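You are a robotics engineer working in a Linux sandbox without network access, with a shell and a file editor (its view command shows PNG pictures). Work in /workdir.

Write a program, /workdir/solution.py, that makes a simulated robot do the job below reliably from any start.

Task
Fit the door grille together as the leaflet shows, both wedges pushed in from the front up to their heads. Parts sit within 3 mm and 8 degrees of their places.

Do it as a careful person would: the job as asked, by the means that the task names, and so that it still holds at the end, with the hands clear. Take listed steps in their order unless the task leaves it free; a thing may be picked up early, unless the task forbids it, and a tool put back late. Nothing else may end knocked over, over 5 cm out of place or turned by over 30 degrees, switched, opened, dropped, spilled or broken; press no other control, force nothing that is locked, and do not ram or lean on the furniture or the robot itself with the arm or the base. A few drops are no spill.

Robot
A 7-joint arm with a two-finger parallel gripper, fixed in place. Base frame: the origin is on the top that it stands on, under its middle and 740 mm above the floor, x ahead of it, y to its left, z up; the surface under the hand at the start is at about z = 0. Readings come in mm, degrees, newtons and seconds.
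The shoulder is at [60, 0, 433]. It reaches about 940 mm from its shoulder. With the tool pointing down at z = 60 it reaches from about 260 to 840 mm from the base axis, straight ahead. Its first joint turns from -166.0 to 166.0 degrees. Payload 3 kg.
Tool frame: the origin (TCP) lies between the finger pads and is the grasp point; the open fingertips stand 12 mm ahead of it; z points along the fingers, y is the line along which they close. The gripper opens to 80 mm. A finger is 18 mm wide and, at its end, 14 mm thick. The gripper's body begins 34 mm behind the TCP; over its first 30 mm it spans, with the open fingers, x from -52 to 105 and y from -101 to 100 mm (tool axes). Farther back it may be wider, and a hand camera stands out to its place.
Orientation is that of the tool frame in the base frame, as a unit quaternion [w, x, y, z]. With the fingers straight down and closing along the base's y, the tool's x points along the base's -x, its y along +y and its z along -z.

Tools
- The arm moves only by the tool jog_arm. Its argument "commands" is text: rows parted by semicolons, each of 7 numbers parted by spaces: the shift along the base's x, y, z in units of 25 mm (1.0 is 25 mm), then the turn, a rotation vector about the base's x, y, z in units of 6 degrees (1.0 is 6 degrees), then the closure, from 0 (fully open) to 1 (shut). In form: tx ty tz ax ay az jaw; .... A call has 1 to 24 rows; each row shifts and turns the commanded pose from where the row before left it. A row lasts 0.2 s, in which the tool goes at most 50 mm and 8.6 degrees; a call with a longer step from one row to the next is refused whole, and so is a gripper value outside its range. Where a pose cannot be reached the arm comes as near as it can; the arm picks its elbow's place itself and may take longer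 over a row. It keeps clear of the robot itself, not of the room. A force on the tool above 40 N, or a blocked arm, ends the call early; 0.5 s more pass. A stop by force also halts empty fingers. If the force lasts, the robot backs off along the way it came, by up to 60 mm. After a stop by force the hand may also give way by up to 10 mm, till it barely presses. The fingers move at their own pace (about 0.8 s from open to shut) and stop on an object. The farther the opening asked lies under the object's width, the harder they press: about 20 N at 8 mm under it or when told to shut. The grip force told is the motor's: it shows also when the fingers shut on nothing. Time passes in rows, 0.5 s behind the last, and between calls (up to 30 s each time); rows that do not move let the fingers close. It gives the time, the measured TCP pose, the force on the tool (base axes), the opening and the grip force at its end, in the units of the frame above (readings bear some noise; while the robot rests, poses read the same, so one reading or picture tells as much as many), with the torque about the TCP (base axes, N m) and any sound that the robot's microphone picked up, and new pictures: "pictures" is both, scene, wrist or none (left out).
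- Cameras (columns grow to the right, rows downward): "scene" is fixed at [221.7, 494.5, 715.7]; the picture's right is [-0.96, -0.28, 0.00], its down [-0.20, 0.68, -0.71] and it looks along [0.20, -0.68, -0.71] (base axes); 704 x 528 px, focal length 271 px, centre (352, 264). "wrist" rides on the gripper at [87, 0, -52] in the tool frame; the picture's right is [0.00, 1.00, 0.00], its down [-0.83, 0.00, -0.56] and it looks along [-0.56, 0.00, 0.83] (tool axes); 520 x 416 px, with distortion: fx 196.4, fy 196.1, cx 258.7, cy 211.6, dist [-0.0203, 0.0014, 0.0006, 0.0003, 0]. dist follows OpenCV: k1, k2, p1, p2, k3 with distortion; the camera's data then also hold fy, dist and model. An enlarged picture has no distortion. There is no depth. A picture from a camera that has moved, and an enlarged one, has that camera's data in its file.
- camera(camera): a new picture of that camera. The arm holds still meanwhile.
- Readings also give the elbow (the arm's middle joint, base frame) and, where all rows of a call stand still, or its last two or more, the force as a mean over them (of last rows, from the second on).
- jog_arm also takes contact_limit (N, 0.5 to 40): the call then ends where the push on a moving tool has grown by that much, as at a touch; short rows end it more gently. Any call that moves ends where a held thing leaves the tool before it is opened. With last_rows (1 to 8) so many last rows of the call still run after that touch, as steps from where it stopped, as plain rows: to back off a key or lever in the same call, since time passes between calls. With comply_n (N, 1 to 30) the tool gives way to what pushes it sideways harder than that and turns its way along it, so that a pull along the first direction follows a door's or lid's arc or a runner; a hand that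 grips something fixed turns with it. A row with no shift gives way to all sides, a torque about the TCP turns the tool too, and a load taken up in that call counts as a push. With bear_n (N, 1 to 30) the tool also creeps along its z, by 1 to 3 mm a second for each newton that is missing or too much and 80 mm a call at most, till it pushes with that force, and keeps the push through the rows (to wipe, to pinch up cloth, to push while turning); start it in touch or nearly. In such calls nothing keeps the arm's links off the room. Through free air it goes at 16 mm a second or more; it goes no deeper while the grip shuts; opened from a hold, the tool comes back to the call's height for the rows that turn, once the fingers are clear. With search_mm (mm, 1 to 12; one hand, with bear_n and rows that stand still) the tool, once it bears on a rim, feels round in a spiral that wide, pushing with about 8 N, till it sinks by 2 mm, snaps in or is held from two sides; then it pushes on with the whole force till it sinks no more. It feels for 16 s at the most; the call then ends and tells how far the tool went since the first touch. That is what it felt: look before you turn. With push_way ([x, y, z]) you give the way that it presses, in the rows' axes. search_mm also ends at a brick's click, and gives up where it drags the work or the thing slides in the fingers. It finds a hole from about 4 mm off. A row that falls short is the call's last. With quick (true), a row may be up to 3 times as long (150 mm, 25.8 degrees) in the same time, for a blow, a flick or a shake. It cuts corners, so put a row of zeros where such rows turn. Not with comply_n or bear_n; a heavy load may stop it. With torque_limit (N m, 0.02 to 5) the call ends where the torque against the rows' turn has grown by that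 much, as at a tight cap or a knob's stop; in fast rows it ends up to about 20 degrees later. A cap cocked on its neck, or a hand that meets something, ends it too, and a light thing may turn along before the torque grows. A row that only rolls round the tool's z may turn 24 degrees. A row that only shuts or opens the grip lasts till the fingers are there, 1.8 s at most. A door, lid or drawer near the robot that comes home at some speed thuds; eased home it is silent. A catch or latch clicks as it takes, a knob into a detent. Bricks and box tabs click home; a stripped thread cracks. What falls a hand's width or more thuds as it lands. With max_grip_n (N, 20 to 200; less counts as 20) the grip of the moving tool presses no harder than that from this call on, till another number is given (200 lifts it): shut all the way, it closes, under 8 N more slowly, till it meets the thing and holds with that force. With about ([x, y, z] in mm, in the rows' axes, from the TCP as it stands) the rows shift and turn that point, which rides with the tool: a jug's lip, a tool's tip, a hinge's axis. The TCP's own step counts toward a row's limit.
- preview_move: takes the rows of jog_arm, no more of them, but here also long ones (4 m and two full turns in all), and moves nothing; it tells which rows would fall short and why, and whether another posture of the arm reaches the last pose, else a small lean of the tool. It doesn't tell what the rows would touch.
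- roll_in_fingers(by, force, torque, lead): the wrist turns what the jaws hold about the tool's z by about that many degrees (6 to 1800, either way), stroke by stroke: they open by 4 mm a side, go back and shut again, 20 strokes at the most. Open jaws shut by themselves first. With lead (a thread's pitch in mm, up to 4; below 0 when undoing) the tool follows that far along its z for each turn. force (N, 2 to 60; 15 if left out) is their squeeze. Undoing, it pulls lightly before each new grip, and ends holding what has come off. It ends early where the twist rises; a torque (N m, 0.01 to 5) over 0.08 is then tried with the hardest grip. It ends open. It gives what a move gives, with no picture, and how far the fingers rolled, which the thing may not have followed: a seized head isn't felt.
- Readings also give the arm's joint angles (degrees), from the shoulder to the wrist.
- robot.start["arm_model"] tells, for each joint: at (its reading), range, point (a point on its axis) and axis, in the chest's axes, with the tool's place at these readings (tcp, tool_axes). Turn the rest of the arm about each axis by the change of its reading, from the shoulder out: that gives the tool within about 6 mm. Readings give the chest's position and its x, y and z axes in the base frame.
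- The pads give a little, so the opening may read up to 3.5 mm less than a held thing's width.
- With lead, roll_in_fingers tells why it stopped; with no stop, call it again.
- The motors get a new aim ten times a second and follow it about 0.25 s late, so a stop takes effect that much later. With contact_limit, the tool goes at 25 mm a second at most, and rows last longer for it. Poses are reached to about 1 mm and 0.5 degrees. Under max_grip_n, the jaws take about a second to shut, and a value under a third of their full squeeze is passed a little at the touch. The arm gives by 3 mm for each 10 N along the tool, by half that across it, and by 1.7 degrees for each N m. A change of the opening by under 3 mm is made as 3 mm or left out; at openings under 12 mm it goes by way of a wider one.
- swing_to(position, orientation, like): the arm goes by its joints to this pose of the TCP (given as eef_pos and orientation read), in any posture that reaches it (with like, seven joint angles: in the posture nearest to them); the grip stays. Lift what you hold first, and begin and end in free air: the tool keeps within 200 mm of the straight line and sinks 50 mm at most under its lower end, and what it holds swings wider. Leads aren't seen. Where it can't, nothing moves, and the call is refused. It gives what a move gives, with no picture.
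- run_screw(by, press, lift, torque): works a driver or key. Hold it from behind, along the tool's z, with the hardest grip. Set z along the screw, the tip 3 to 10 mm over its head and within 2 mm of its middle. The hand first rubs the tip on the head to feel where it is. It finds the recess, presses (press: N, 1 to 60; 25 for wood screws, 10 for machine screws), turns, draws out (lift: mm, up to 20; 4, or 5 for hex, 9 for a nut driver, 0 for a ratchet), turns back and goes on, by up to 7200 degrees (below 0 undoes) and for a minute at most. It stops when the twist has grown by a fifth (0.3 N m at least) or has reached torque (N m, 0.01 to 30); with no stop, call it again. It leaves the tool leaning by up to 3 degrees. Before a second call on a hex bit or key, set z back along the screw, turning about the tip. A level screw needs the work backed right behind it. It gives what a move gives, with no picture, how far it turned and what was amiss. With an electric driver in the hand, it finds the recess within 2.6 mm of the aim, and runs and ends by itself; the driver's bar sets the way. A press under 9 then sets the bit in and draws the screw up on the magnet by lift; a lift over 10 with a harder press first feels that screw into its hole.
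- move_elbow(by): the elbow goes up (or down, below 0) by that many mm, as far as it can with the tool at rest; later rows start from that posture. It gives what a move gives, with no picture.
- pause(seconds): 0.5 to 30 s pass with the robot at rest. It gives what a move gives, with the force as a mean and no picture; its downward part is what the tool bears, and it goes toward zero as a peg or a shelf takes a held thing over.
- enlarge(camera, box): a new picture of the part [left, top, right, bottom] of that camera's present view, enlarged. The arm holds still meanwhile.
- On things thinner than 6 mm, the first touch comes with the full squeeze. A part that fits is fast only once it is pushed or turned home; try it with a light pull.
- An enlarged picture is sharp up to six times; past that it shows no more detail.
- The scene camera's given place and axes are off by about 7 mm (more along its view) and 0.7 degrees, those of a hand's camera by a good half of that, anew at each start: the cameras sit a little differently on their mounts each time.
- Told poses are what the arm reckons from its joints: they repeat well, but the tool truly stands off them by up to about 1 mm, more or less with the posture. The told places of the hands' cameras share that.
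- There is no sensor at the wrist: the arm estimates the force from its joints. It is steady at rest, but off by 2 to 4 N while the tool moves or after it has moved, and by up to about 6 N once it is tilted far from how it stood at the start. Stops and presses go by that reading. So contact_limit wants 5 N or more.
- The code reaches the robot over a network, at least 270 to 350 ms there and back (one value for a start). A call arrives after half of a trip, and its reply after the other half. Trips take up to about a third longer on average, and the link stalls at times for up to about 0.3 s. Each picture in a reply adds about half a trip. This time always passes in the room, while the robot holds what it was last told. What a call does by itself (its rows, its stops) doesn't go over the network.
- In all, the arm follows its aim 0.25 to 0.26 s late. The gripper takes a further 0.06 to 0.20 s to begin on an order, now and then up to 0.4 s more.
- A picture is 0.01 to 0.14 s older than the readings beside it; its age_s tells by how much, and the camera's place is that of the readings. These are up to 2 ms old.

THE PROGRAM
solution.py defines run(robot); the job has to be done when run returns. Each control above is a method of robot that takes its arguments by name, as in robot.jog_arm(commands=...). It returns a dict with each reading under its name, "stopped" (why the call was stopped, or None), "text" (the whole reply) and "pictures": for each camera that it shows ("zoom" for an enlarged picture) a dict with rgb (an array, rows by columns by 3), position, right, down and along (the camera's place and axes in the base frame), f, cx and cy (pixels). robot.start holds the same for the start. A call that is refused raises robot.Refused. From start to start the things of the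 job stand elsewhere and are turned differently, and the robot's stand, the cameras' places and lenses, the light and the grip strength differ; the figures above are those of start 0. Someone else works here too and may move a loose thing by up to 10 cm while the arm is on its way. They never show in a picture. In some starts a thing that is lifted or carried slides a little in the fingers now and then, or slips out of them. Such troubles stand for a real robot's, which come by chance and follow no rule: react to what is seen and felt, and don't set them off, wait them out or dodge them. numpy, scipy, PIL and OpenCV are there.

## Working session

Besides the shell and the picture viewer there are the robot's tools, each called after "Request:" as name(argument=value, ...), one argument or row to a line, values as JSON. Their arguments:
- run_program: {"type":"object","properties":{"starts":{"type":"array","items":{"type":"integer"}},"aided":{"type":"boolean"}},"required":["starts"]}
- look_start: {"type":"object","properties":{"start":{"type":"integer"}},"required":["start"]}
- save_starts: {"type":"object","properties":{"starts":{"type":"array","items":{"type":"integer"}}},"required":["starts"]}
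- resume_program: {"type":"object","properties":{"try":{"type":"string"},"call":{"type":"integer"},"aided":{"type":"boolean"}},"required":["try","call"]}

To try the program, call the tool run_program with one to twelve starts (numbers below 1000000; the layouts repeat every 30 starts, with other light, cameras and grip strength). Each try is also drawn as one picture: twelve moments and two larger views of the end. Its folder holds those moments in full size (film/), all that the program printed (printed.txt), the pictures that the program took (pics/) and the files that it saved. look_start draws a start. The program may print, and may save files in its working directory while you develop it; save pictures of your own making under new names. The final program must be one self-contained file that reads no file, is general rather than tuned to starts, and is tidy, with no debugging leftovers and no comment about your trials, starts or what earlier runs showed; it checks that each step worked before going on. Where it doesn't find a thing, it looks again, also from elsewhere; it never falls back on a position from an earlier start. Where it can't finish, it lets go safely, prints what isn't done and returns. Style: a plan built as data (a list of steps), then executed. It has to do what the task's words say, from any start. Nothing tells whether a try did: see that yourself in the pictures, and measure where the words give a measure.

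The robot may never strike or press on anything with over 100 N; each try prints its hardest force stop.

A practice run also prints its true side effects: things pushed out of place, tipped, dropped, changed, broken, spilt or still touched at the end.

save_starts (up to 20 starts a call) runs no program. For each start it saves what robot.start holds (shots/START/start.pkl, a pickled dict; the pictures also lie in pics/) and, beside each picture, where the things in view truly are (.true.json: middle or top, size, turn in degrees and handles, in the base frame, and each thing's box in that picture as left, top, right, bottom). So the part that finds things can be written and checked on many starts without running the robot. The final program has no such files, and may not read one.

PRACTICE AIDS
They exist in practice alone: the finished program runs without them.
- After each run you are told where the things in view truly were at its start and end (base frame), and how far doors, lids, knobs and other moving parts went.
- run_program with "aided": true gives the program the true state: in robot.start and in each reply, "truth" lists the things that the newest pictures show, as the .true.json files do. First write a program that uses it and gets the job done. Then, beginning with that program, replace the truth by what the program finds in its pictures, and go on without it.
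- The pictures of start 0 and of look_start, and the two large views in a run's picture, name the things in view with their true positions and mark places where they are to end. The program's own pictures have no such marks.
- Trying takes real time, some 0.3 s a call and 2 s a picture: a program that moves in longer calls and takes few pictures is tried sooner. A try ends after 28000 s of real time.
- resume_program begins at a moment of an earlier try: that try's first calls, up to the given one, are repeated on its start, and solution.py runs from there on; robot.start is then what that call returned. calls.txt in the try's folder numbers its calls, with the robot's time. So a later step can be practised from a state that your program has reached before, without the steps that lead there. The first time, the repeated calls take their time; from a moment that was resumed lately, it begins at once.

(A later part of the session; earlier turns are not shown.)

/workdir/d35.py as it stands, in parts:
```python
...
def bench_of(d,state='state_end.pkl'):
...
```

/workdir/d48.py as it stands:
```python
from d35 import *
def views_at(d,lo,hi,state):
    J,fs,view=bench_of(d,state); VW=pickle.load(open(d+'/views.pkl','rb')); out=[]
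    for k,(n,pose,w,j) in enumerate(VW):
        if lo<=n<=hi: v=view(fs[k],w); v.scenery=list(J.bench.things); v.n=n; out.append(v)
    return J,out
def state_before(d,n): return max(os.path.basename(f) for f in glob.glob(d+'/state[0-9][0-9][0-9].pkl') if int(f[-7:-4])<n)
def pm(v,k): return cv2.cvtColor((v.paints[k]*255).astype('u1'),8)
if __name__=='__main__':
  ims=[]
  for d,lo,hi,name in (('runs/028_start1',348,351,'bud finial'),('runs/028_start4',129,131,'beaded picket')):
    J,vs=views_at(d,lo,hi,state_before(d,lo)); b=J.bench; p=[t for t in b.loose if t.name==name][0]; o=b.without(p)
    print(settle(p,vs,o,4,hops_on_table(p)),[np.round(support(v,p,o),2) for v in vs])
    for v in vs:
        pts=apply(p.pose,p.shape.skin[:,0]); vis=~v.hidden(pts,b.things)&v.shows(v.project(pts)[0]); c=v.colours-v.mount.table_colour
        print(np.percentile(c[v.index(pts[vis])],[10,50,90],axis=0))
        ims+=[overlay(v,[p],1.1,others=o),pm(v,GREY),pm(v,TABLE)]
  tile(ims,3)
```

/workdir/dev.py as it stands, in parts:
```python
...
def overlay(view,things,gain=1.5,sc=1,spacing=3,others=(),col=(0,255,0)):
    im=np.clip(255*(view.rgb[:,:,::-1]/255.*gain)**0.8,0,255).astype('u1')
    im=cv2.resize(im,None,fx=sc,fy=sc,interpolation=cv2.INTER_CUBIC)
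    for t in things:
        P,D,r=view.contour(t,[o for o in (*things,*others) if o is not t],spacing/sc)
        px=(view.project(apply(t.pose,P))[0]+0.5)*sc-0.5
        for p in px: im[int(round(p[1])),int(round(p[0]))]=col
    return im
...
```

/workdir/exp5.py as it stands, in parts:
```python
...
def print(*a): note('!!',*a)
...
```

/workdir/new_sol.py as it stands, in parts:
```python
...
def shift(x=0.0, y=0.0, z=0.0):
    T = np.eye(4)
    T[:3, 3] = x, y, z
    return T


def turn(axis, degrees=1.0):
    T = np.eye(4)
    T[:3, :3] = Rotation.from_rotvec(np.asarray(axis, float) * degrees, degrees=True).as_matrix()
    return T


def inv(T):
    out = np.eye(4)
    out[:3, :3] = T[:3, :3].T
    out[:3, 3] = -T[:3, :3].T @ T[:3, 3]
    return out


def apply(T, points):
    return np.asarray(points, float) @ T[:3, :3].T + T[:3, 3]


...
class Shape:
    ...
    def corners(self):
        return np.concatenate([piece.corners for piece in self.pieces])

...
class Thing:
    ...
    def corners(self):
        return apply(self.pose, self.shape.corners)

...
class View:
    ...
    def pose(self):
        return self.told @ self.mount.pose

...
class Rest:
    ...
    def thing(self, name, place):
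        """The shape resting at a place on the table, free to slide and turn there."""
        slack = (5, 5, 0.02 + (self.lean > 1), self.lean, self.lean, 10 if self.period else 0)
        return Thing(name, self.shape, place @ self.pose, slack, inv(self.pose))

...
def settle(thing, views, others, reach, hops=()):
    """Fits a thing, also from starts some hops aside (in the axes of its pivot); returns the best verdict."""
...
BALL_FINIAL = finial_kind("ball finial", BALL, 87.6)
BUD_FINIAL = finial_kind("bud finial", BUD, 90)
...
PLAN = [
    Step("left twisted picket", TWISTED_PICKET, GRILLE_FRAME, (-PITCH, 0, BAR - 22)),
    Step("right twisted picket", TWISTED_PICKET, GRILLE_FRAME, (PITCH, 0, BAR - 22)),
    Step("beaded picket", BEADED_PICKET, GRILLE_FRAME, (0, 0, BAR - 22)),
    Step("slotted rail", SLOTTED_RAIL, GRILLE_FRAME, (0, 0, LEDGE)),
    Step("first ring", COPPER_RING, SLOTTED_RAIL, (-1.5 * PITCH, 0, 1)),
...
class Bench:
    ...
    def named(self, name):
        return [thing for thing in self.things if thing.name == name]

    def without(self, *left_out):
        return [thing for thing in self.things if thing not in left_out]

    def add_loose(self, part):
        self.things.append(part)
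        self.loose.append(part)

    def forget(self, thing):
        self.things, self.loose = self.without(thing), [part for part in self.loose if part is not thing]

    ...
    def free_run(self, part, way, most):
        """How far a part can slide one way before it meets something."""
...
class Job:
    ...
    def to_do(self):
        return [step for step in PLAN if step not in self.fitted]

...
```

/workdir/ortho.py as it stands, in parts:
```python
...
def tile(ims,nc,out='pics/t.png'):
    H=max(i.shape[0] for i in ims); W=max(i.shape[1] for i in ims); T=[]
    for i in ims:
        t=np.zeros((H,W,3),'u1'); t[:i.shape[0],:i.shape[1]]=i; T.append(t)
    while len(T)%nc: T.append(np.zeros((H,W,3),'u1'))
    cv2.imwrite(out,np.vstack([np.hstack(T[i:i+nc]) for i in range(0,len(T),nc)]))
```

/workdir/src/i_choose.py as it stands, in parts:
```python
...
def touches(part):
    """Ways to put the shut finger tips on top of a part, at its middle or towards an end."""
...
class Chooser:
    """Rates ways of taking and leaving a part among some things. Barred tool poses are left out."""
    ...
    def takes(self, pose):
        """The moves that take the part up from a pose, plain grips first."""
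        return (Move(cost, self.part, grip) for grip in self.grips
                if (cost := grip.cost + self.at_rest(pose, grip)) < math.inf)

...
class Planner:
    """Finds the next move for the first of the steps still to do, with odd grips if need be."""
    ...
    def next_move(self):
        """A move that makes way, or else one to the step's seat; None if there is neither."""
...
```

View /workdir/pics/t.png

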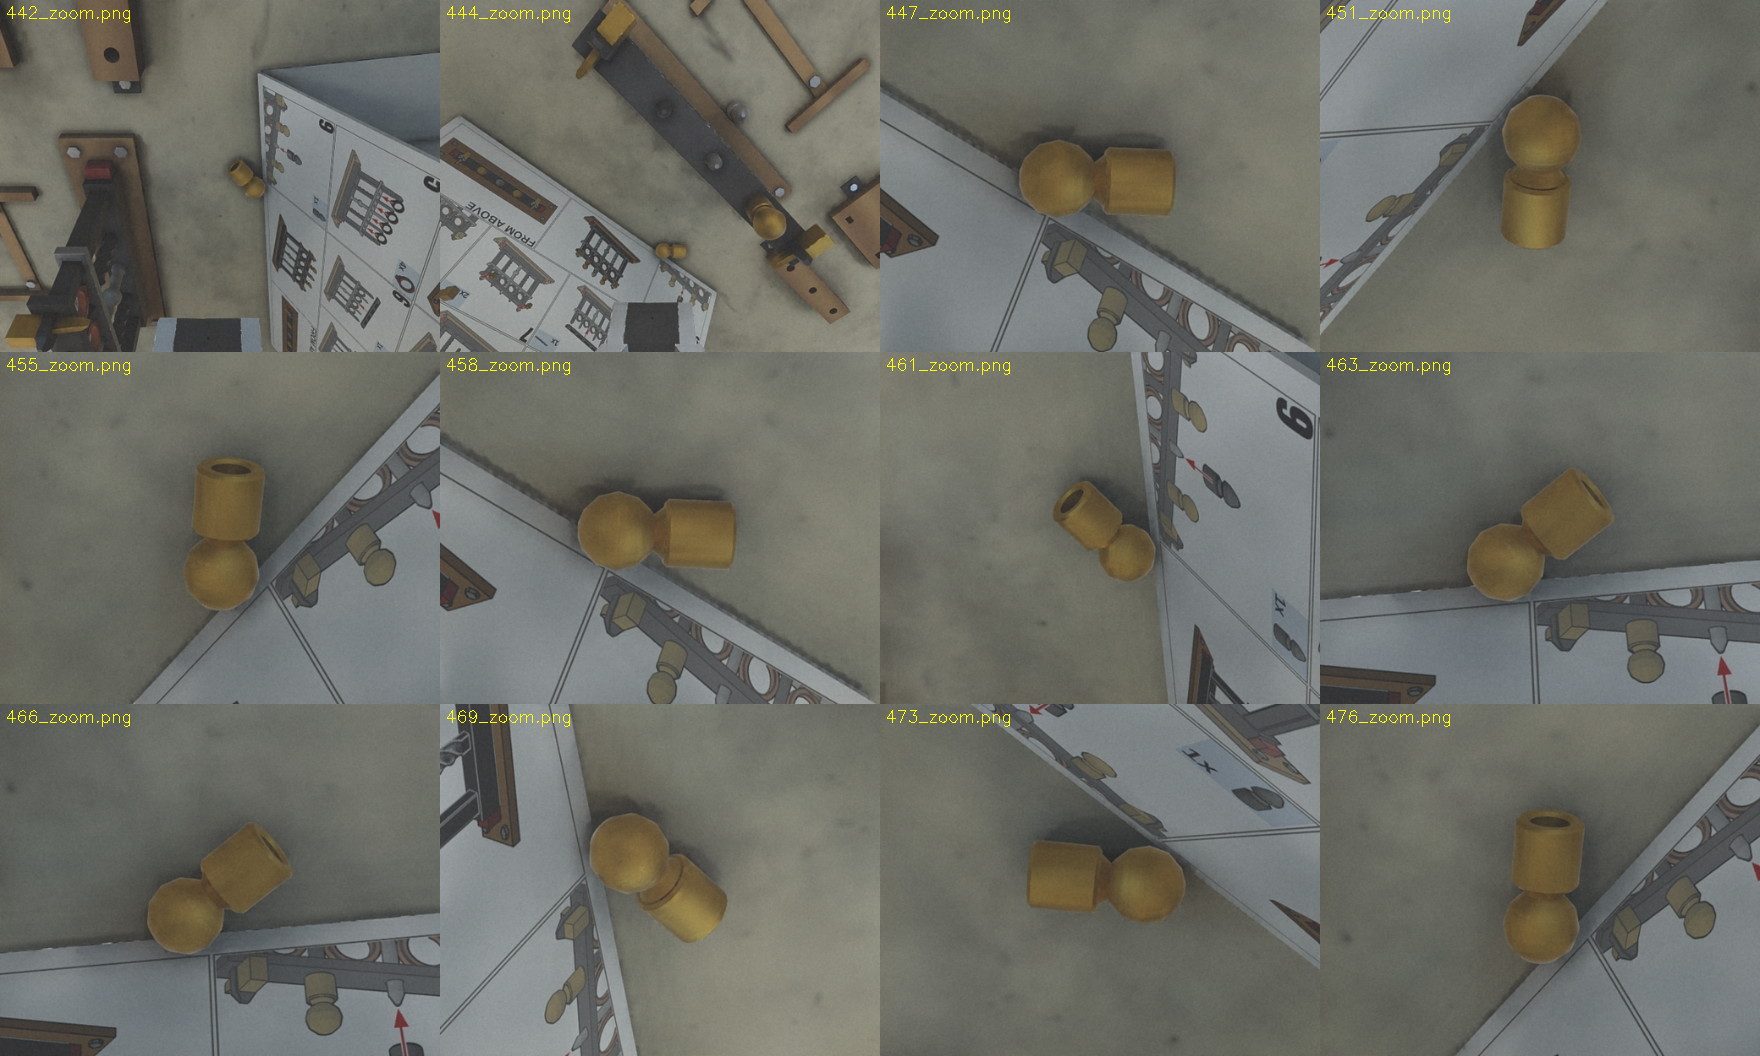

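```bash
cd /workdir && export OMP_NUM_THREADS=1 OPENBLAS_NUM_THREADS=1 && cat > d99.py <<'E'
from d48 import *
np.set_printoptions(precision=1,suppress=True,linewidth=200)
def scene():
    J,fs,view=bench_of('runs/048_start79'); b=J.bench; J.barred=[]
    f=b.named('frame')[0]; T=shift(293.5-f.pose[0,3],-371.3-f.pose[1,3])
    for t in b.things[1:]: t.pose=T@t.pose
    b.base=T@b.base; b.bare=np.roll(b.bare,(int(T[1,3]/10),int(T[0,3]/10)),(0,1))
    lf=b.named('leaflet')[0]; m=lf.middle; lf.pose=shift(116.5,-566.5)@turn(Z,7)@shift(-m[0],-m[1])@lf.pose
    back=b.base[:3,1]; b.planes=[(0,0,1,0),np.r_[-back,(lf.corners@back).max()+20]]
    for s in PLAN[-2:]: b.forget(J.fitted.pop(s))
    b.add_loose(BUD_FINIAL.laid.thing('bud finial',shift(343,-355)))
    return J,view
if __name__=='__main__':
    J,view=scene(); b=J.bench; L=inv(b.base)
    vs=[view(f'runs/050_start25/pics/{n}_zoom.png',0) for n in (447,451,461,463)]
    best=max(((settle(t,vs,b.things,6),t) for yaw in range(0,360,20) for t in [BALL_FINIAL.fallen[0].thing('ball finial',shift(267,-546)@turn(Z,yaw))]),key=lambda e:e[0])
    p=best[1]; print(best[0],p.middle,apply(L,p.middle),(L@p.pose)[:3,2]); pickle.dump(p.pose,open('p25.pkl','wb'))
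    lf=b.named('leaflet')[0]; print('in leaflet frame',apply(inv(lf.pose),p.corners).max(0),apply(inv(lf.pose),p.middle), apply(L,lf.middle))
    b.add_loose(p); t=time.process_time()
    for odd in (False,True):
        m=Planner(b,J.to_do(),[],odd).next_move(); print(m and (m.cost,m.part.name,m.grip.width,m.laid and apply(L,m.laid.middle)),time.process_time()-t)
    print([(a,b.free_run(p,apply(b.base@turn(Z,a),X)-b.base[:3,3],220)) for a in range(0,360,30)])
    ch=Chooser(b,b.without(p),p,touches(p),[]); tk=list(ch.takes(p.pose)); print(len(tk),[round(x.cost) for x in tk])
    tile([overlay(v,[p,lf],1.1) for v in vs],4)
E
python d99.py
```

```text
0.2433926617070337 [ 266.  -545.3   10.4] [-103.6  142.6   10.4] [0.5 0.9 0.1]
in leaflet frame [ -86.2 -112.3   22.2] [-103.  -131.4   10.6] [-12.8 263.2 132.5]
None 1.5393890900000002
(np.float64(28.329681453049947), 'ball finial', np.float64(24.51866970770527), array([-169.7, -198.1,   10.4])) 16.288614466
[(0, np.int64(220)), (30, np.int64(54)), (60, np.int64(24)), (90, np.int64(18)), (120, np.int64(24)), (150, np.int64(36)), (180, np.int64(220)), (210, np.int64(138)), (240, np.int64(204)), (270, np.int64(84)), (300, np.int64(96)), (330, np.int64(174))]
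8 [3, 3, 3, 4, 5, 5, 5, 11]
```

```bash
cd /workdir && md5sum solution.py final_v1.py && wc -l solution.py && ls -d runs/* 2>/dev/null | tail -15; ls | head -150
```

```text
0df5f73b91ce3b55fe0c7eeaa17ca64c  solution.py
0df5f73b91ce3b55fe0c7eeaa17ca64c  final_v1.py
2432 solution.py
runs/048_start33
runs/048_start68
runs/048_start72
runs/048_start74
runs/048_start79
runs/049_start20
runs/049_start21
runs/049_start22
runs/049_start23
runs/049_start24
runs/050_start25
runs/050_start26
runs/050_start27
runs/050_start28
runs/050_start29
__pycache__
a.pkl
a.txt
b.pkl
b.txt
b0.txt
b1.txt
bench0.pkl
bench1.pkl
build.sh
cal0.pkl
cal1.pkl
cal1.py
cal2.py
col.pkl
col.py
colrows.pkl
colrows2.pkl
colstat.py
d1.py
d10.py
d11.py
d12.py
d13.py
d14.py
d15.py
d16.py
d17.py
d18.py
d19.py
d2.py
d20.py
d21.py
d22.py
d23.py
d24.py
d25.py
d26.py
d27.py
d28.py
d29.py
d3.py
d30.py
d31.py
d32.py
d33.py
d34.py
d35.py
d36.py
d37.py
d38.py
d39.py
d4.py
d40.py
d41.py
d42.py
d43.py
d44.py
d45.py
d46.py
d47.py
d48.py
d49.py
d5.py
d50.py
d51.py
d52.py
d53.py
d54.py
d55.py
d56.py
d6.py
d60.py
d61.py
d62.py
d63.py
d64.py
d65.py
d66.py
d67.py
d68.py
d69.py
d7.py
d70.py
d71.py
d72.py
d73.py
d74.py
d75.py
d76.py
d77.py
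d78.py
d79.py
d8.py
d80.py
d81.py
d82.py
d83.py
d84.py
d85.py
d86.py
d87.py
d88.py
d89.py
d9.py
d90.py
d91.py
d92.py
d93.py
d94.py
d95.py
d96.py
d97.py
d98.py
d99.py
dev.py
dims.py
e1.py
e2.py
e3.py
e4.py
e5.py
e6.py
e7.py
e8.py
e9.py
ed.py
ev.sh
exp1.py
exp2.py
exp3.py
exp4.py
exp5.py
exp6.py
exp7.py
exp_lean.py
f0.txt
f1.txt
feas0.pkl
feas1.pkl
feas2.pkl
feas3.pkl
final_v1.py
gt.pkl
lay.txt
lg.sh
lib0.py
mk.sh
mont.py
```

```bash
cd /workdir && cat build.sh; wc -l src/*.py; cat d99.py; cat runs/050_start25/printed.txt | tail -40
```

```text
#!/bin/bash
cd /workdir; cat src/*.py "$@" > solution.py; python -m py_compile solution.py && wc -l solution.py
   178 src/a_geom.py
   108 src/b_shapes.py
   274 src/c_vision.py
   155 src/d_kin.py
   135 src/e_arm.py
   211 src/f_find.py
   206 src/g_kinds.py
   492 src/h_bench.py
   282 src/i_choose.py
   391 src/j_job.py
  2432 total
from d48 import *
np.set_printoptions(precision=1,suppress=True,linewidth=200)
def scene():
    J,fs,view=bench_of('runs/048_start79'); b=J.bench; J.barred=[]
    f=b.named('frame')[0]; T=shift(293.5-f.pose[0,3],-371.3-f.pose[1,3])
    for t in b.things[1:]: t.pose=T@t.pose
    b.base=T@b.base; b.bare=np.roll(b.bare,(int(T[1,3]/10),int(T[0,3]/10)),(0,1))
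    lf=b.named('leaflet')[0]; m=lf.middle; lf.pose=shift(116.5,-566.5)@turn(Z,7)@shift(-m[0],-m[1])@lf.pose
    back=b.base[:3,1]; b.planes=[(0,0,1,0),np.r_[-back,(lf.corners@back).max()+20]]
    for s in PLAN[-2:]: b.forget(J.fitted.pop(s))
    b.add_loose(BUD_FINIAL.laid.thing('bud finial',shift(343,-355)))
    return J,view
if __name__=='__main__':
    J,view=scene(); b=J.bench; L=inv(b.base)
    vs=[view(f'runs/050_start25/pics/{n}_zoom.png',0) for n in (447,451,461,463)]
    best=max(((settle(t,vs,b.things,6),t) for yaw in range(0,360,20) for t in [BALL_FINIAL.fallen[0].thing('ball finial',shift(267,-546)@turn(Z,yaw))]),key=lambda e:e[0])
    p=best[1]; print(best[0],p.middle,apply(L,p.middle),(L@p.pose)[:3,2]); pickle.dump(p.pose,open('p25.pkl','wb'))
    lf=b.named('leaflet')[0]; print('in leaflet frame',apply(inv(lf.pose),p.corners).max(0),apply(inv(lf.pose),p.middle), apply(L,lf.middle))
    b.add_loose(p); t=time.process_time()
    for odd in (False,True):
        m=Planner(b,J.to_do(),[],odd).next_move(); print(m and (m.cost,m.part.name,m.grip.width,m.laid and apply(L,m.laid.middle)),time.process_time()-t)
    print([(a,b.free_run(p,apply(b.base@turn(Z,a),X)-b.base[:3,3],220)) for a in range(0,360,30)])
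    ch=Chooser(b,b.without(p),p,touches(p),[]); tk=list(ch.takes(p.pose)); print(len(tk),[round(x.cost) for x in tk])
    tile([overlay(v,[p,lf],1.1) for v in vs],4)
left twisted picket: it did not stay where it was set down
left wedge: it is no longer where it was
right ball finial: it has left the fingers
right ball finial: there is no way to take it
right ball finial: there is no way to take it
right ball finial: there is no way to take it
right ball finial: there is no way to take it
right ball finial: there is no way to take it
right ball finial: there is no way to take it
right ball finial: there is no way to take it
Stopped: the right ball finial could not be fitted
Not fitted: right ball finial, bud finial.
```

```bash
cd /workdir && sed -n 1,520p solution.py
```

```text
import math
from collections import Counter, namedtuple
from contextlib import suppress
from copy import copy
from dataclasses import dataclass, field, replace
from functools import cache, cached_property
from itertools import cycle, islice, pairwise, product, zip_longest

import cv2
import numpy as np
from scipy import ndimage
from scipy.spatial import ConvexHull, cKDTree
from scipy.spatial.transform import Rotation

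# ---------------------------------------------------------------------------
# Rigid poses: 4 x 4 matrices, millimetres and degrees
# ---------------------------------------------------------------------------

X, Y, Z = np.eye(3)


def shift(x=0.0, y=0.0, z=0.0):
    T = np.eye(4)
    T[:3, 3] = x, y, z
    return T


def turn(axis, degrees=1.0):
    T = np.eye(4)
    T[:3, :3] = Rotation.from_rotvec(np.asarray(axis, float) * degrees, degrees=True).as_matrix()
    return T


def inv(T):
    out = np.eye(4)
    out[:3, :3] = T[:3, :3].T
    out[:3, 3] = -T[:3, :3].T @ T[:3, 3]
    return out


def apply(T, points):
    return np.asarray(points, float) @ T[:3, :3].T + T[:3, 3]


def both_ways(*values):
    return [sign * value for value in values for sign in (1, -1)]


def unit(v):
    return v / np.maximum(np.linalg.norm(v, axis=-1, keepdims=True), 1e-9)


def twist(T):
    """A pose as six numbers: its shift and its rotation vector."""
    return np.r_[T[:3, 3], Rotation.from_matrix(T[:3, :3]).as_rotvec(degrees=True)]


def untwist(six):
    return shift(*six[:3]) @ turn(six[3:])


def yaw_of(T):
    return math.degrees(math.atan2(T[1, 0], T[0, 0]))


def way_between(a, b):
    """The shift and the rotation vector, in the base's axes, that take pose a to pose b."""
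    return np.r_[(b - a)[:3, 3], Rotation.from_matrix(b[:3, :3] @ a[:3, :3].T).as_rotvec(degrees=True)]


def apart(a, b):
    """How many millimetres and degrees lie between two poses."""
    return np.linalg.norm(way_between(a, b).reshape(2, 3), axis=1)


def angle(a, b):
    return math.degrees(math.acos(np.clip(unit(a) @ unit(b), -1, 1)))


# ---------------------------------------------------------------------------
# Shapes: edges to match with pictures, convex pieces that hide and block
# ---------------------------------------------------------------------------

def rect(sx, sy, z, x=0.0, y=0.0):
    return [(x + i * sx / 2, y + j * sy / 2, z) for i, j in ((1, -1), (1, 1), (-1, 1), (-1, -1))]


def circle(d, z, x=0.0, y=0.0, n=24):
    a = np.arange(n) * 2 * np.pi / n
    return np.c_[x + d / 2 * np.cos(a), y + d / 2 * np.sin(a), np.full(n, z)]


Piece = namedtuple("Piece", "corners planes paint")


class Shape:
    """A rigid body, put together from lofted pieces and from outlines on their faces."""

    def __init__(self):
        self.edges = np.zeros((0, 4, 3))    # start, end and the normals of the two faces
        self.pieces = []                    # convex, each of one paint
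        self.skin = np.zeros((0, 2, 3))     # point and normal
        self.paint = np.zeros(0, int)       # colour class of each skin point

    def _add_edges(self, *columns):
        edges = np.stack(np.broadcast_arrays(*columns), -2).reshape(-1, 4, 3)
        self.edges = np.concatenate([self.edges, edges])

    def loft(self, rings, paint, at=np.eye(4), edged=True):
        """Joins cross sections, each listed anticlockwise, from the bottom up."""
        rings = apply(at, np.array(rings, float))
        after = np.roll(rings, -1, 1)
        side = unit(np.cross(after[1:] - rings[:-1], rings[1:] - after[:-1]))
        caps = [sign * unit(np.cross(rings[i], after[i]).sum(0)) for i, sign in ((0, -1), (-1, 1))]
        caps = [np.broadcast_to(c, rings[:1].shape) for c in caps]
        faces = np.concatenate([caps[0], side, caps[1]])
        if edged:
            self._add_edges(rings[:-1], rings[1:], np.roll(side, 1, 1), side)
            self._add_edges(rings, after, faces[:-1], faces[1:])
        for low, high in pairwise(rings):
            if abs((high - low).mean(0) @ caps[1][0, 0]) > 0.2:
                corners = np.concatenate([low, high])
                self.pieces.append(Piece(corners, np.unique(ConvexHull(corners).equations.round(4), axis=0), paint))
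        middles = rings.mean(1, keepdims=True) + 0 * rings
        lower = np.concatenate([middles[:1], rings])
        upper = np.concatenate([rings, middles[-1:]])
        self._add_skin(lower, upper, faces, paint)
        return self

    def _add_skin(self, lower, upper, normals, paint):
        quads = np.stack([lower, np.roll(lower, -1, 1), upper, np.roll(upper, -1, 1)], 2).reshape(-1, 4, 3)
        area = np.linalg.norm(np.cross(quads[:, 3] - quads[:, 0], quads[:, 2] - quads[:, 1]), axis=1) / 2
        which = np.searchsorted(np.cumsum(area), np.arange(4, area.sum(), 8))
        u, v = (0.1 + 0.8 * ((np.arange(len(which)) * k) % 1)[:, None] for k in (0.7549, 0.5698))
        q = quads[which]
        points = (q[:, 0] * (1 - u) + q[:, 1] * u) * (1 - v) + (q[:, 2] * (1 - u) + q[:, 3] * u) * v
        self.skin = np.concatenate([self.skin, np.stack([points, normals.reshape(-1, 3)[which]], 1)])
        self.paint = np.r_[self.paint, np.full(len(which), paint)]

    def box(self, sx, sy, z0, z1, paint, x=0.0, y=0.0, **how):
        return self.loft([rect(sx, sy, z0, x, y), rect(sx, sy, z1, x, y)], paint, **how)

    def turned(self, profile, paint, **how):
        """A body of revolution from its (diameter, height) profile."""
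        return self.loft([circle(d, z) for d, z in profile], paint, **how)

    def outline(self, points, normal, at=np.eye(4)):
        """The rim of a hole in a flat face."""
        points, normal = apply(at, points), at[:3, :3] @ normal
        self._add_edges(points, np.roll(points, -1, 0), normal, normal * (1 + 1e-3))
        return self

    def contains(self, points):
        return np.any([(points @ planes[:, :3].T + planes[:, 3]).max(-1) < 0 for _, planes, _ in self.pieces], 0)

    @cached_property
    def corners(self):
        return np.concatenate([piece.corners for piece in self.pieces])

    @cached_property
    def bounds(self):
        return np.array([self.corners.min(0), self.corners.max(0)])

    @cached_property
    def middle(self):
        return self.bounds.mean(0)

    @cached_property
    def spheres(self):
        """Middle and radius of a ball around each piece."""
        return np.array([(*c.mean(0), np.linalg.norm(c - c.mean(0), axis=1).max()) for c, *_ in self.pieces])

    @cached_property
    def cloud(self):
        """Points spread over the surface, with the outermost corners among them."""
        spacing = 5 if np.ptp(self.bounds, axis=0).max() < 350 else 12
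        points = np.concatenate([self.corners[ConvexHull(self.corners).vertices], self.corners, self.skin[:, 0]])
        return points[np.unique(np.round(points / spacing), axis=0, return_index=True)[1]]


# ---------------------------------------------------------------------------
# The kit. Each shape stands on its origin; the grille's front is the frame's -y
# ---------------------------------------------------------------------------

TABLE, WOOD, DARK, GREY, COPPER, BRASS, PAPER = range(7)
POST, PITCH = 102, 50                       # from the grille's middle to a post, and from picket to picket
BAR, LEDGE, SHOULDER, POST_TOP = 34, 113.4, 161.2, 194    # heights on the frame
RAIL = 8                                    # thickness of a rail


def frame_shape():
    shape = Shape().box(305.6, 70, -0.8, 9.6, WOOD).box(235.7, 27.9, 9.6, BAR, DARK)
    for side in (-1, 1):
        x = side * POST
        shape.box(11.9, 23.8, 9.6, 25.8, COPPER, x=side * 123.9)
        shape.loft([rect(sx, sy, z, x) for sx, sy, z in (
            (17.1, 17.1, BAR), (17.1, 17.1, LEDGE), (13.5, 13.5, LEDGE), (13.5, 13.5, SHOULDER),
            (13.6, 7.9, SHOULDER), (13.6, 7.9, 187), (5, 3, POST_TOP))], DARK)
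        for face in (-1, 1):
            slot = [(x + dx, face * 3.95, z) for dx, z in ((-3, 168.1), (3, 168.1), (3, 181.2), (-3, 181.2))]
            shape.outline(slot, face * Y)
    for k in (-1, 0, 1):
        shape.outline(circle(10.5, BAR, k * PITCH), Z)
    return shape


def rail_shape(width, post_hole, slots, paint):
    shape = Shape().box(236, width, 0, RAIL, paint)
    for z, normal in ((0, -Z), (RAIL, Z)):
        for k in (-1, 1):
            shape.outline(rect(15.5, post_hole, z, k * POST), normal)
        for k in (-1, 0, 1):
            shape.outline(circle(11.5, z, k * PITCH), normal)
        for k in slots:
            shape.outline(rect(11, 7, z, k * PITCH), normal)
    return shape


def picket_shape(paint):
    peg = [(8, 0), (10, 1.5), (10, 22)]
    return Shape().turned(peg, paint).turned([(10, 101.6), (10, 166), (2.6, 174)], paint)


def twisted_shape():
    """A square bar with one full twist, which hides and blocks as if it were round."""
    side = [(5.5, y, 0) for y in (-5.5, -3.5, 3.5)]
    square = np.concatenate([apply(turn(Z, yaw), side) for yaw in (0, 90, 180, 270)])
    sections = [apply(shift(z=z) @ turn(Z, 6 * np.clip(z - 32.4, 0, 60)), square)
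                for z in (22, *np.linspace(32.4, 92.4, 31), 101.6)]
    shape = picket_shape(DARK).turned([(14, 32), (14, 92)], DARK, edged=False)
    shape.box(11, 11, 22, 32, DARK, edged=False).box(11, 11, 92, 101.6, DARK, edged=False)
    shape.edges = np.concatenate([shape.edges, Shape().loft(sections, DARK).edges])
    return shape


def ring_shape():
    upright = shift(z=25.8) @ turn(X, 90)
    shape = Shape().turned([(35.3, -4.1), (37.3, -3.1), (37.3, 3.1), (35.3, 4.1)], COPPER, at=upright)
    hollow = np.linalg.norm(shape.skin[:, 0, ::2] - (0, 25.8), axis=1) < 15
    shape.skin, shape.paint = shape.skin[~hollow], shape.paint[~hollow]
    for face in (-1, 1):
        shape.outline(circle(28.6, face * 4.1), face * Z, upright)
    return shape.box(18, 9.5, 7, 10, COPPER).loft([rect(8, 4, 0), rect(10, 6, 1.5), rect(10, 6, 7)], COPPER)


def wedge_shape():
    tongue = [rect(width, top - bottom, y, 0, -(top + bottom) / 2)
              for width, bottom, top, y in ((4.9, 0, 11.8, -5.3), (4.9, 0, 8, 20), (2, 1, 6, 25))]
    return Shape().box(12, 19.7, 0, 19, BRASS, y=-15.15).loft(tongue, BRASS, at=turn(X, -90))


def ball_shape():
    ball = [(21.6 * math.cos(a), 31.5 + 10.8 * math.sin(a)) for a in np.radians([*range(-60, 90, 15), 87])]
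    return Shape().turned([(19, 0), (19, 18), (14.5, 18), *ball], BRASS)


def pads_shape():
    """The edges of the open finger tips that show best from the wrist, in the tool frame."""
    shape = Shape()
    for side in (-1, 1):
        shape.box(10, 6, -3, 7, DARK, y=side * 45, edged=False)
        for edge in (((8.75, 43, 9.67), (8.75, 51, 9.67)), ((8.75, 49.43, 8), (8.75, 49.43, -4)),
                     ((-8.75, 42, -5.5), (-8.75, 47, -5.5))):
            shape.outline(np.multiply(edge, (1, side, 1)), X)
    return shape


FRAME = frame_shape()
PADS = pads_shape()
RACK = Shape().box(149.5, 36, 0, 30, WOOD).box(190, 22, 0, 3, DARK)
TRAY = Shape().box(120, 90, 0, 14, WOOD).box(160, 22, 0, 3, DARK)
REST = Shape().box(158, 15.5, 0, 6, WOOD).box(12, 105, 0, 12, WOOD, x=-85).box(12, 105, 0, 12, WOOD, x=85)
LEAFLET = Shape().loft([rect(420, 3, 0, y=-95), rect(420, 3, 265, y=53.5)], PAPER)
TWISTED = twisted_shape()
BEADED = picket_shape(GREY).turned([(15.9, 22), (15.9, 25.5), (11.9, 31), (11.9, 52.5), (20.9, 58.4), (20.9, 63.6),
                                    (11.9, 70.8), (11.9, 93.3), (15.9, 97.6), (15.9, 101.6)], GREY)
SLOTTED = rail_shape(24, 15.5, (-1.5, -0.5, 0.5, 1.5), GREY)
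CAP = rail_shape(28, 9.3, (), DARK)
RING = ring_shape()
WEDGE = wedge_shape()
BALL = ball_shape()
BUD = Shape().turned([(19, 0), (19, 18), (15.3, 18), (10.5, 23.6), (15.7, 25.7), (19, 27), (17.8, 33), (10.2, 40.8),
                      (4, 44)], GREY)
STAND = (Shape().box(347, 347, 72, 100, DARK, x=-21.5, y=38.5).turned([(230, 0), (230, 72)], DARK)
         .turned([(190, 100), (190, 150), (130, 240), (130, 500)], PAPER, at=shift(45)))
BODY = Shape().turned([(190, 150), (190, 620)], PAPER, at=shift(45))     # the robot keeps its swings well off itself


# ---------------------------------------------------------------------------
# Pictures and the fitting of shapes to them
# ---------------------------------------------------------------------------

PIXEL_ORIGIN = 0.5
EDGE_CONTRAST = 0.06
TABLE_LIKE = ((0.5, 0.09, 0.09), (0.4, 0.04, 0.05), (0.4, 0.025, 0.035))    # ever closer bounds on its colour
SHADE = (-0.25, -0.02, 0.035)               # what a shadow does to it
HUES = np.array([0, 1, 2, 2, 3, 4, 2])      # paints of one hue differ in brightness alone
COLOURS = np.array([                        # mean and spread of each paint's colour, relative to the table's
    [(-0.05, 0.00, 0.005), (0.22, 0.022, 0.030)],
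    [(-0.29, 0.115, -0.045), (0.22, 0.040, 0.060)],
    [(-0.53, -0.035, 0.135), (0.20, 0.030, 0.040)],
    [(-0.28, -0.030, 0.100), (0.28, 0.030, 0.038)],
    [(-0.38, 0.29, 0.00), (0.25, 0.080, 0.100)],
    [(-0.15, 0.14, -0.27), (0.35, 0.050, 0.105)],
    [(0.12, -0.04, 0.10), (0.17, 0.030, 0.035)]], np.float32)


def paint_odds(colours):
    colours = colours.clip((-0.7, -0.06, -0.32), (1, 0.3, 0.15)).astype(np.float32)
    likeness = np.array([np.exp(-0.5 * (((colours - mean) / spread) ** 2).sum(2)) for mean, spread in COLOURS])
    rivals = np.tensordot(HUES[:, None] != HUES, likeness, 1)
    return (likeness / (likeness + rivals + 0.03)).astype(np.float16)


@dataclass(eq=False)
class Thing:
    """A shape at a pose. slack is how far the pose may be off, along and about the axes of pivot."""
    name: str
    shape: Shape
    pose: np.ndarray
    slack: tuple = (0, 0, 0, 0, 0, 0)
    pivot: np.ndarray = field(default_factory=lambda: np.eye(4))

    @property
    def middle(self):
        return apply(self.pose, self.shape.middle)

    @property
    def corners(self):
        return apply(self.pose, self.shape.corners)

    @property
    def cloud(self):
        return apply(self.pose, self.shape.cloud)


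@dataclass(eq=False)
class Mount:
    """How a camera truly sits, in the axes of its told place, and in what colour it shows the table."""
    slack: tuple
    pose: np.ndarray = field(default_factory=lambda: np.eye(4))
    table_colour: np.ndarray = None
    pivot: np.ndarray = field(default_factory=lambda: np.eye(4))


class View:
    """A picture, freed from distortion, with its camera. hand lists what of the robot is in view."""

    def __init__(self, picture, mount, hand=()):
        rgb = np.ascontiguousarray(picture["rgb"])
        self.f = np.array([picture["f"], picture.get("fy", picture["f"])], float)
        self.c = np.array([picture["cx"], picture["cy"]], float) - PIXEL_ORIGIN
        if picture.get("dist") is not None:
            K = np.array([[self.f[0], 0, self.c[0]], [0, self.f[1], self.c[1]], [0, 0, 1]])
            rgb = cv2.undistort(rgb, K, np.array(picture["dist"], float))
        self.rgb, self.mount, self.hand = rgb, mount, list(hand)
        self.scenery = None                 # the things that cover the table, where these are known
        self.size = np.array(rgb.shape[1::-1])
        self.told = shift(*picture["position"])
        self.told[:3, :3] = Rotation.from_matrix(
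            np.array([picture["right"], picture["down"], picture["along"]], float).T).as_matrix()
        self.tone = np.log(cv2.GaussianBlur(rgb.astype(np.float32), (0, 0), 0.8) + 25)

    @property
    def pose(self):
        return self.told @ self.mount.pose

    @property
    def colours(self):
        """Brightness, redness and blueness of each pixel."""
        red, green, blue = np.log(cv2.GaussianBlur(self.rgb.astype(np.float32), (0, 0), 0.8) + 10).transpose(2, 0, 1)
        return np.dstack([(red + green + blue) / 3, red - green, blue - green])

    def lights(self, colours):
        """What the bare table tells of the light: its brightness and, with known scenery, the tint of shadows."""
        colours = colours[4::8, 4::8]
        table = (np.abs(colours) < TABLE_LIKE[-1]).all(2)
        yield np.median(colours[table, 0]) * X if table.mean() > 0.1 else 0
        if self.scenery:
            tint, free = 0, self.unexplained(self.scenery)[4::8, 4::8]
            for reach in TABLE_LIKE:
                table = free * (np.abs(colours - tint) < reach).all(2)
                tint = (cv2.GaussianBlur(table[..., None] * colours, (0, 0), 8)
                        / (cv2.GaussianBlur(table, (0, 0), 8)[..., None] + 0.03))
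            yield cv2.resize(tint, tuple(self.size))

    @cached_property
    def paints(self):
        """For each paint a picture that tells, from 0 to 1, how well each pixel suits it.

        Brass in the shade looks like wood, and so that counts as brass where no wood is known to be."""
        colours = self.colours - self.mount.table_colour
        paints = np.max([paint_odds(colours - light) for light in self.lights(colours)], 0)
        if self.scenery:
            paints[BRASS] = (paints[BRASS] + paints[WOOD] * (self.cover(self.scenery, WOOD) < 1e3)).clip(0, 1)
        return paints

    @cached_property
    def signs(self):
        """The paints, played down where a pixel may as well show the table in the shade."""
        if not self.scenery:
            return self.paints
        colours = self.colours - self.mount.table_colour
        shaded = paint_odds(colours - next(self.lights(colours)) - SHADE)[TABLE]
        return np.minimum(self.paints, 1.3 - np.maximum(self.paints[TABLE], shaded))

    def index(self, points):
        """Row and column of the pixel that shows each point; those out of sight get the picture's border."""
        camera = np.c_[np.diag([*self.f, 0])[:, :2], [*self.c + 0.5, 1]] @ inv(self.pose)[:3]
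        u, v, depth = np.tensordot(camera[:, :3].astype(np.float32), points.astype(np.float32), (1, -1)) + (
            camera[:, 3].astype(np.float32).reshape(3, *[1] * (points.ndim - 1)))
        depth = depth.clip(1e-3)
        return (v / depth).clip(0, self.size[1] - 1).astype(int), (u / depth).clip(0, self.size[0] - 1).astype(int)

    def cover(self, things, paint=None):
        """For each pixel, how high a point must lie to show over these things.

        The hand and the picture's border cover everything, and so do pieces that look like a paint."""
        layers = []
        for thing in [*things, *self.hand]:
            for piece in thing.shape.pieces:
                corners = apply(thing.pose, piece.corners)
                pixels, depth = self.project(corners)
                opaque = thing in self.hand or (paint is not None and HUES[piece.paint] == HUES[paint])
                if depth.min() > 5:
                    layers.append((1e4 if opaque else corners[:, 2].max(), pixels.round().astype(np.int32)))
        heights = np.pad(np.full(self.size[::-1] - 4, -1e4, np.float32), 2, constant_values=1e4)
        for height, pixels in sorted(layers, key=lambda layer: layer[0]):
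            cv2.fillConvexPoly(heights, cv2.convexHull(pixels), height - 0.5)
        return heights

    def unexplained(self, things):
        """A mask of the pixels that show none of these things."""
        return (self.cover(things) < -1).astype(np.float32)

    def project(self, points):
        local = apply(inv(self.pose), points)
        depth = np.maximum(local[..., 2:], 1e-3)
        return local[..., :2] / depth * self.f + self.c, depth[..., 0]

    def shows(self, pixels, margin=3):
        return ((pixels >= margin) & (pixels <= self.size - 1 - margin)).all(-1)

    def box_around(self, points):
        """The part of the picture to enlarge for these points, or None where they fill most of it."""
        pixels = self.project(points)[0].clip(0, self.size)
        share = max(((np.ptp(pixels, axis=0) + 16) / self.size).max(), 1 / 6)
        if share > 0.8:
            return None
        corner = ((pixels.min(0) + pixels.max(0) - share * self.size) / 2).clip(0, (1 - share) * self.size)
        return [round(v) for v in (*corner, *(corner + share * self.size))]

    def hidden(self, points, things):
        """Which points have a piece of one of these things between them and the camera."""
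        out = np.zeros(len(points), bool)
        for thing in [*things, *self.hand]:
            back = inv(thing.pose)
            eye, ends = apply(back, self.pose[:3, 3]), apply(back, points)
            to_pieces, radii = thing.shape.spheres[:, :3] - eye, thing.shape.spheres[:, 3]
            grazed = (to_pieces ** 2).sum(1) - (unit(ends - eye) @ to_pieces.T) ** 2 < radii ** 2
            for k in np.flatnonzero(grazed.any(0)):
                near, planes = np.flatnonzero(grazed[:, k] & ~out), thing.shape.pieces[k].planes
                start = planes[:, :3] @ eye + planes[:, 3] + 0.3
                slope = (ends[near] - eye) @ planes[:, :3].T
                cut = -start / np.where(np.abs(slope) < 1e-9, 1e-9, slope)
                enter = np.where(slope < 0, cut, 0).max(1, initial=0)
                out[near] = enter < np.where(slope >= 0, cut, 1).min(1, initial=1)
        return out

    def contour(self, thing, others=(), spacing=5.0):
        """Evenly spread points on the edges of a thing that should show, with their directions.

        Both are in the thing's own frame; the third result tells which lie on its outline or round a hole."""
        a, b, n1, n2 = thing.shape.edges.transpose(1, 0, 2)
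        to_eye = apply(inv(thing.pose), self.pose[:3, 3]) - a
        s1, s2 = (n1 * to_eye).sum(1), (n2 * to_eye).sum(1)
        bend = (n1 * n2).sum(1)
        rim = ((s1 > 0) != (s2 > 0)) | ((s1 > 0) & (bend > 1.0005))
        live = np.flatnonzero(rim | ((s1 > 0) & (bend < 0.87)))
        sight = unit(to_eye[live])
        length = np.linalg.norm(np.cross(b[live] - a[live], sight), axis=1)
        length *= self.f[0] / np.linalg.norm(to_eye[live] - (b[live] - a[live]) / 2, axis=1)
        ends = np.cumsum(length)
        along = np.arange(spacing / 2, length.sum(), spacing)
        k = np.minimum(np.searchsorted(ends, along), len(live) - 1)
        part, k = 1 - (ends[k] - along) / length[k], live[k]
        points = a[k] + (b[k] - a[k]) * part[:, None]
        world = apply(thing.pose, points)
        keep = np.flatnonzero(self.shows(self.project(world)[0]))
        keep = keep[~self.hidden(world[keep], [thing, *others])]
        return points[keep], unit(b[k] - a[k])[keep], rim[k][keep]

    def across(self, points, directions):
        """Pixels of points on edges, and the picture's unit vectors across those edges."""
        pixels = self.project(points)[0]
        along = unit(self.project(points + 0.1 * directions)[0] - pixels)
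        return pixels, along[:, ::-1] * (1, -1)

    def nearest_edges(self, pixels, normals, reach):
        """Looks along each normal for the best edge: its offset in pixels and its strength (0 to 1)."""
        n = int(np.clip(np.ceil(np.max(reach)), 2, 40))
        steps = np.arange(-n - 2, n + 3)
        line = pixels[:, None] + normals[:, None] * steps[:, None]
        beside = (normals[:, ::-1] * (1.5, -1.5))[:, None]
        profile = sum(cv2.remap(self.tone, (line + k * beside).astype(np.float32), None, cv2.INTER_LINEAR,
                                borderMode=cv2.BORDER_REPLICATE) for k in (-1, 0, 1)) / 3
        slope = np.linalg.norm(profile[:, 2:] - profile[:, :-2], axis=2)
        left, mid, right = slope[:, :-2], slope[:, 1:-1], slope[:, 2:]
        offset = steps[2:-2] + 0.5 * (right - left) / np.maximum(2 * mid - left - right, 1e-6)
        strength = ((mid > left) & (mid >= right)) * mid ** 2 / (mid ** 2 + EDGE_CONTRAST ** 2)
        best = np.argmax(strength * np.exp(-2 * (offset / np.reshape(reach, (-1, 1))) ** 2), 1)
        rows = np.arange(len(best))
        return offset[rows, best].clip(-n, n), strength[rows, best]


def match(view, thing, others, reach_mm, spacing=5.0):
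    """Pairs a thing's edges with a picture's: points, gradients, offsets (pixels) and weights."""
    points, directions, _ = view.contour(thing, others, spacing)
    if not len(points):
        return None
```

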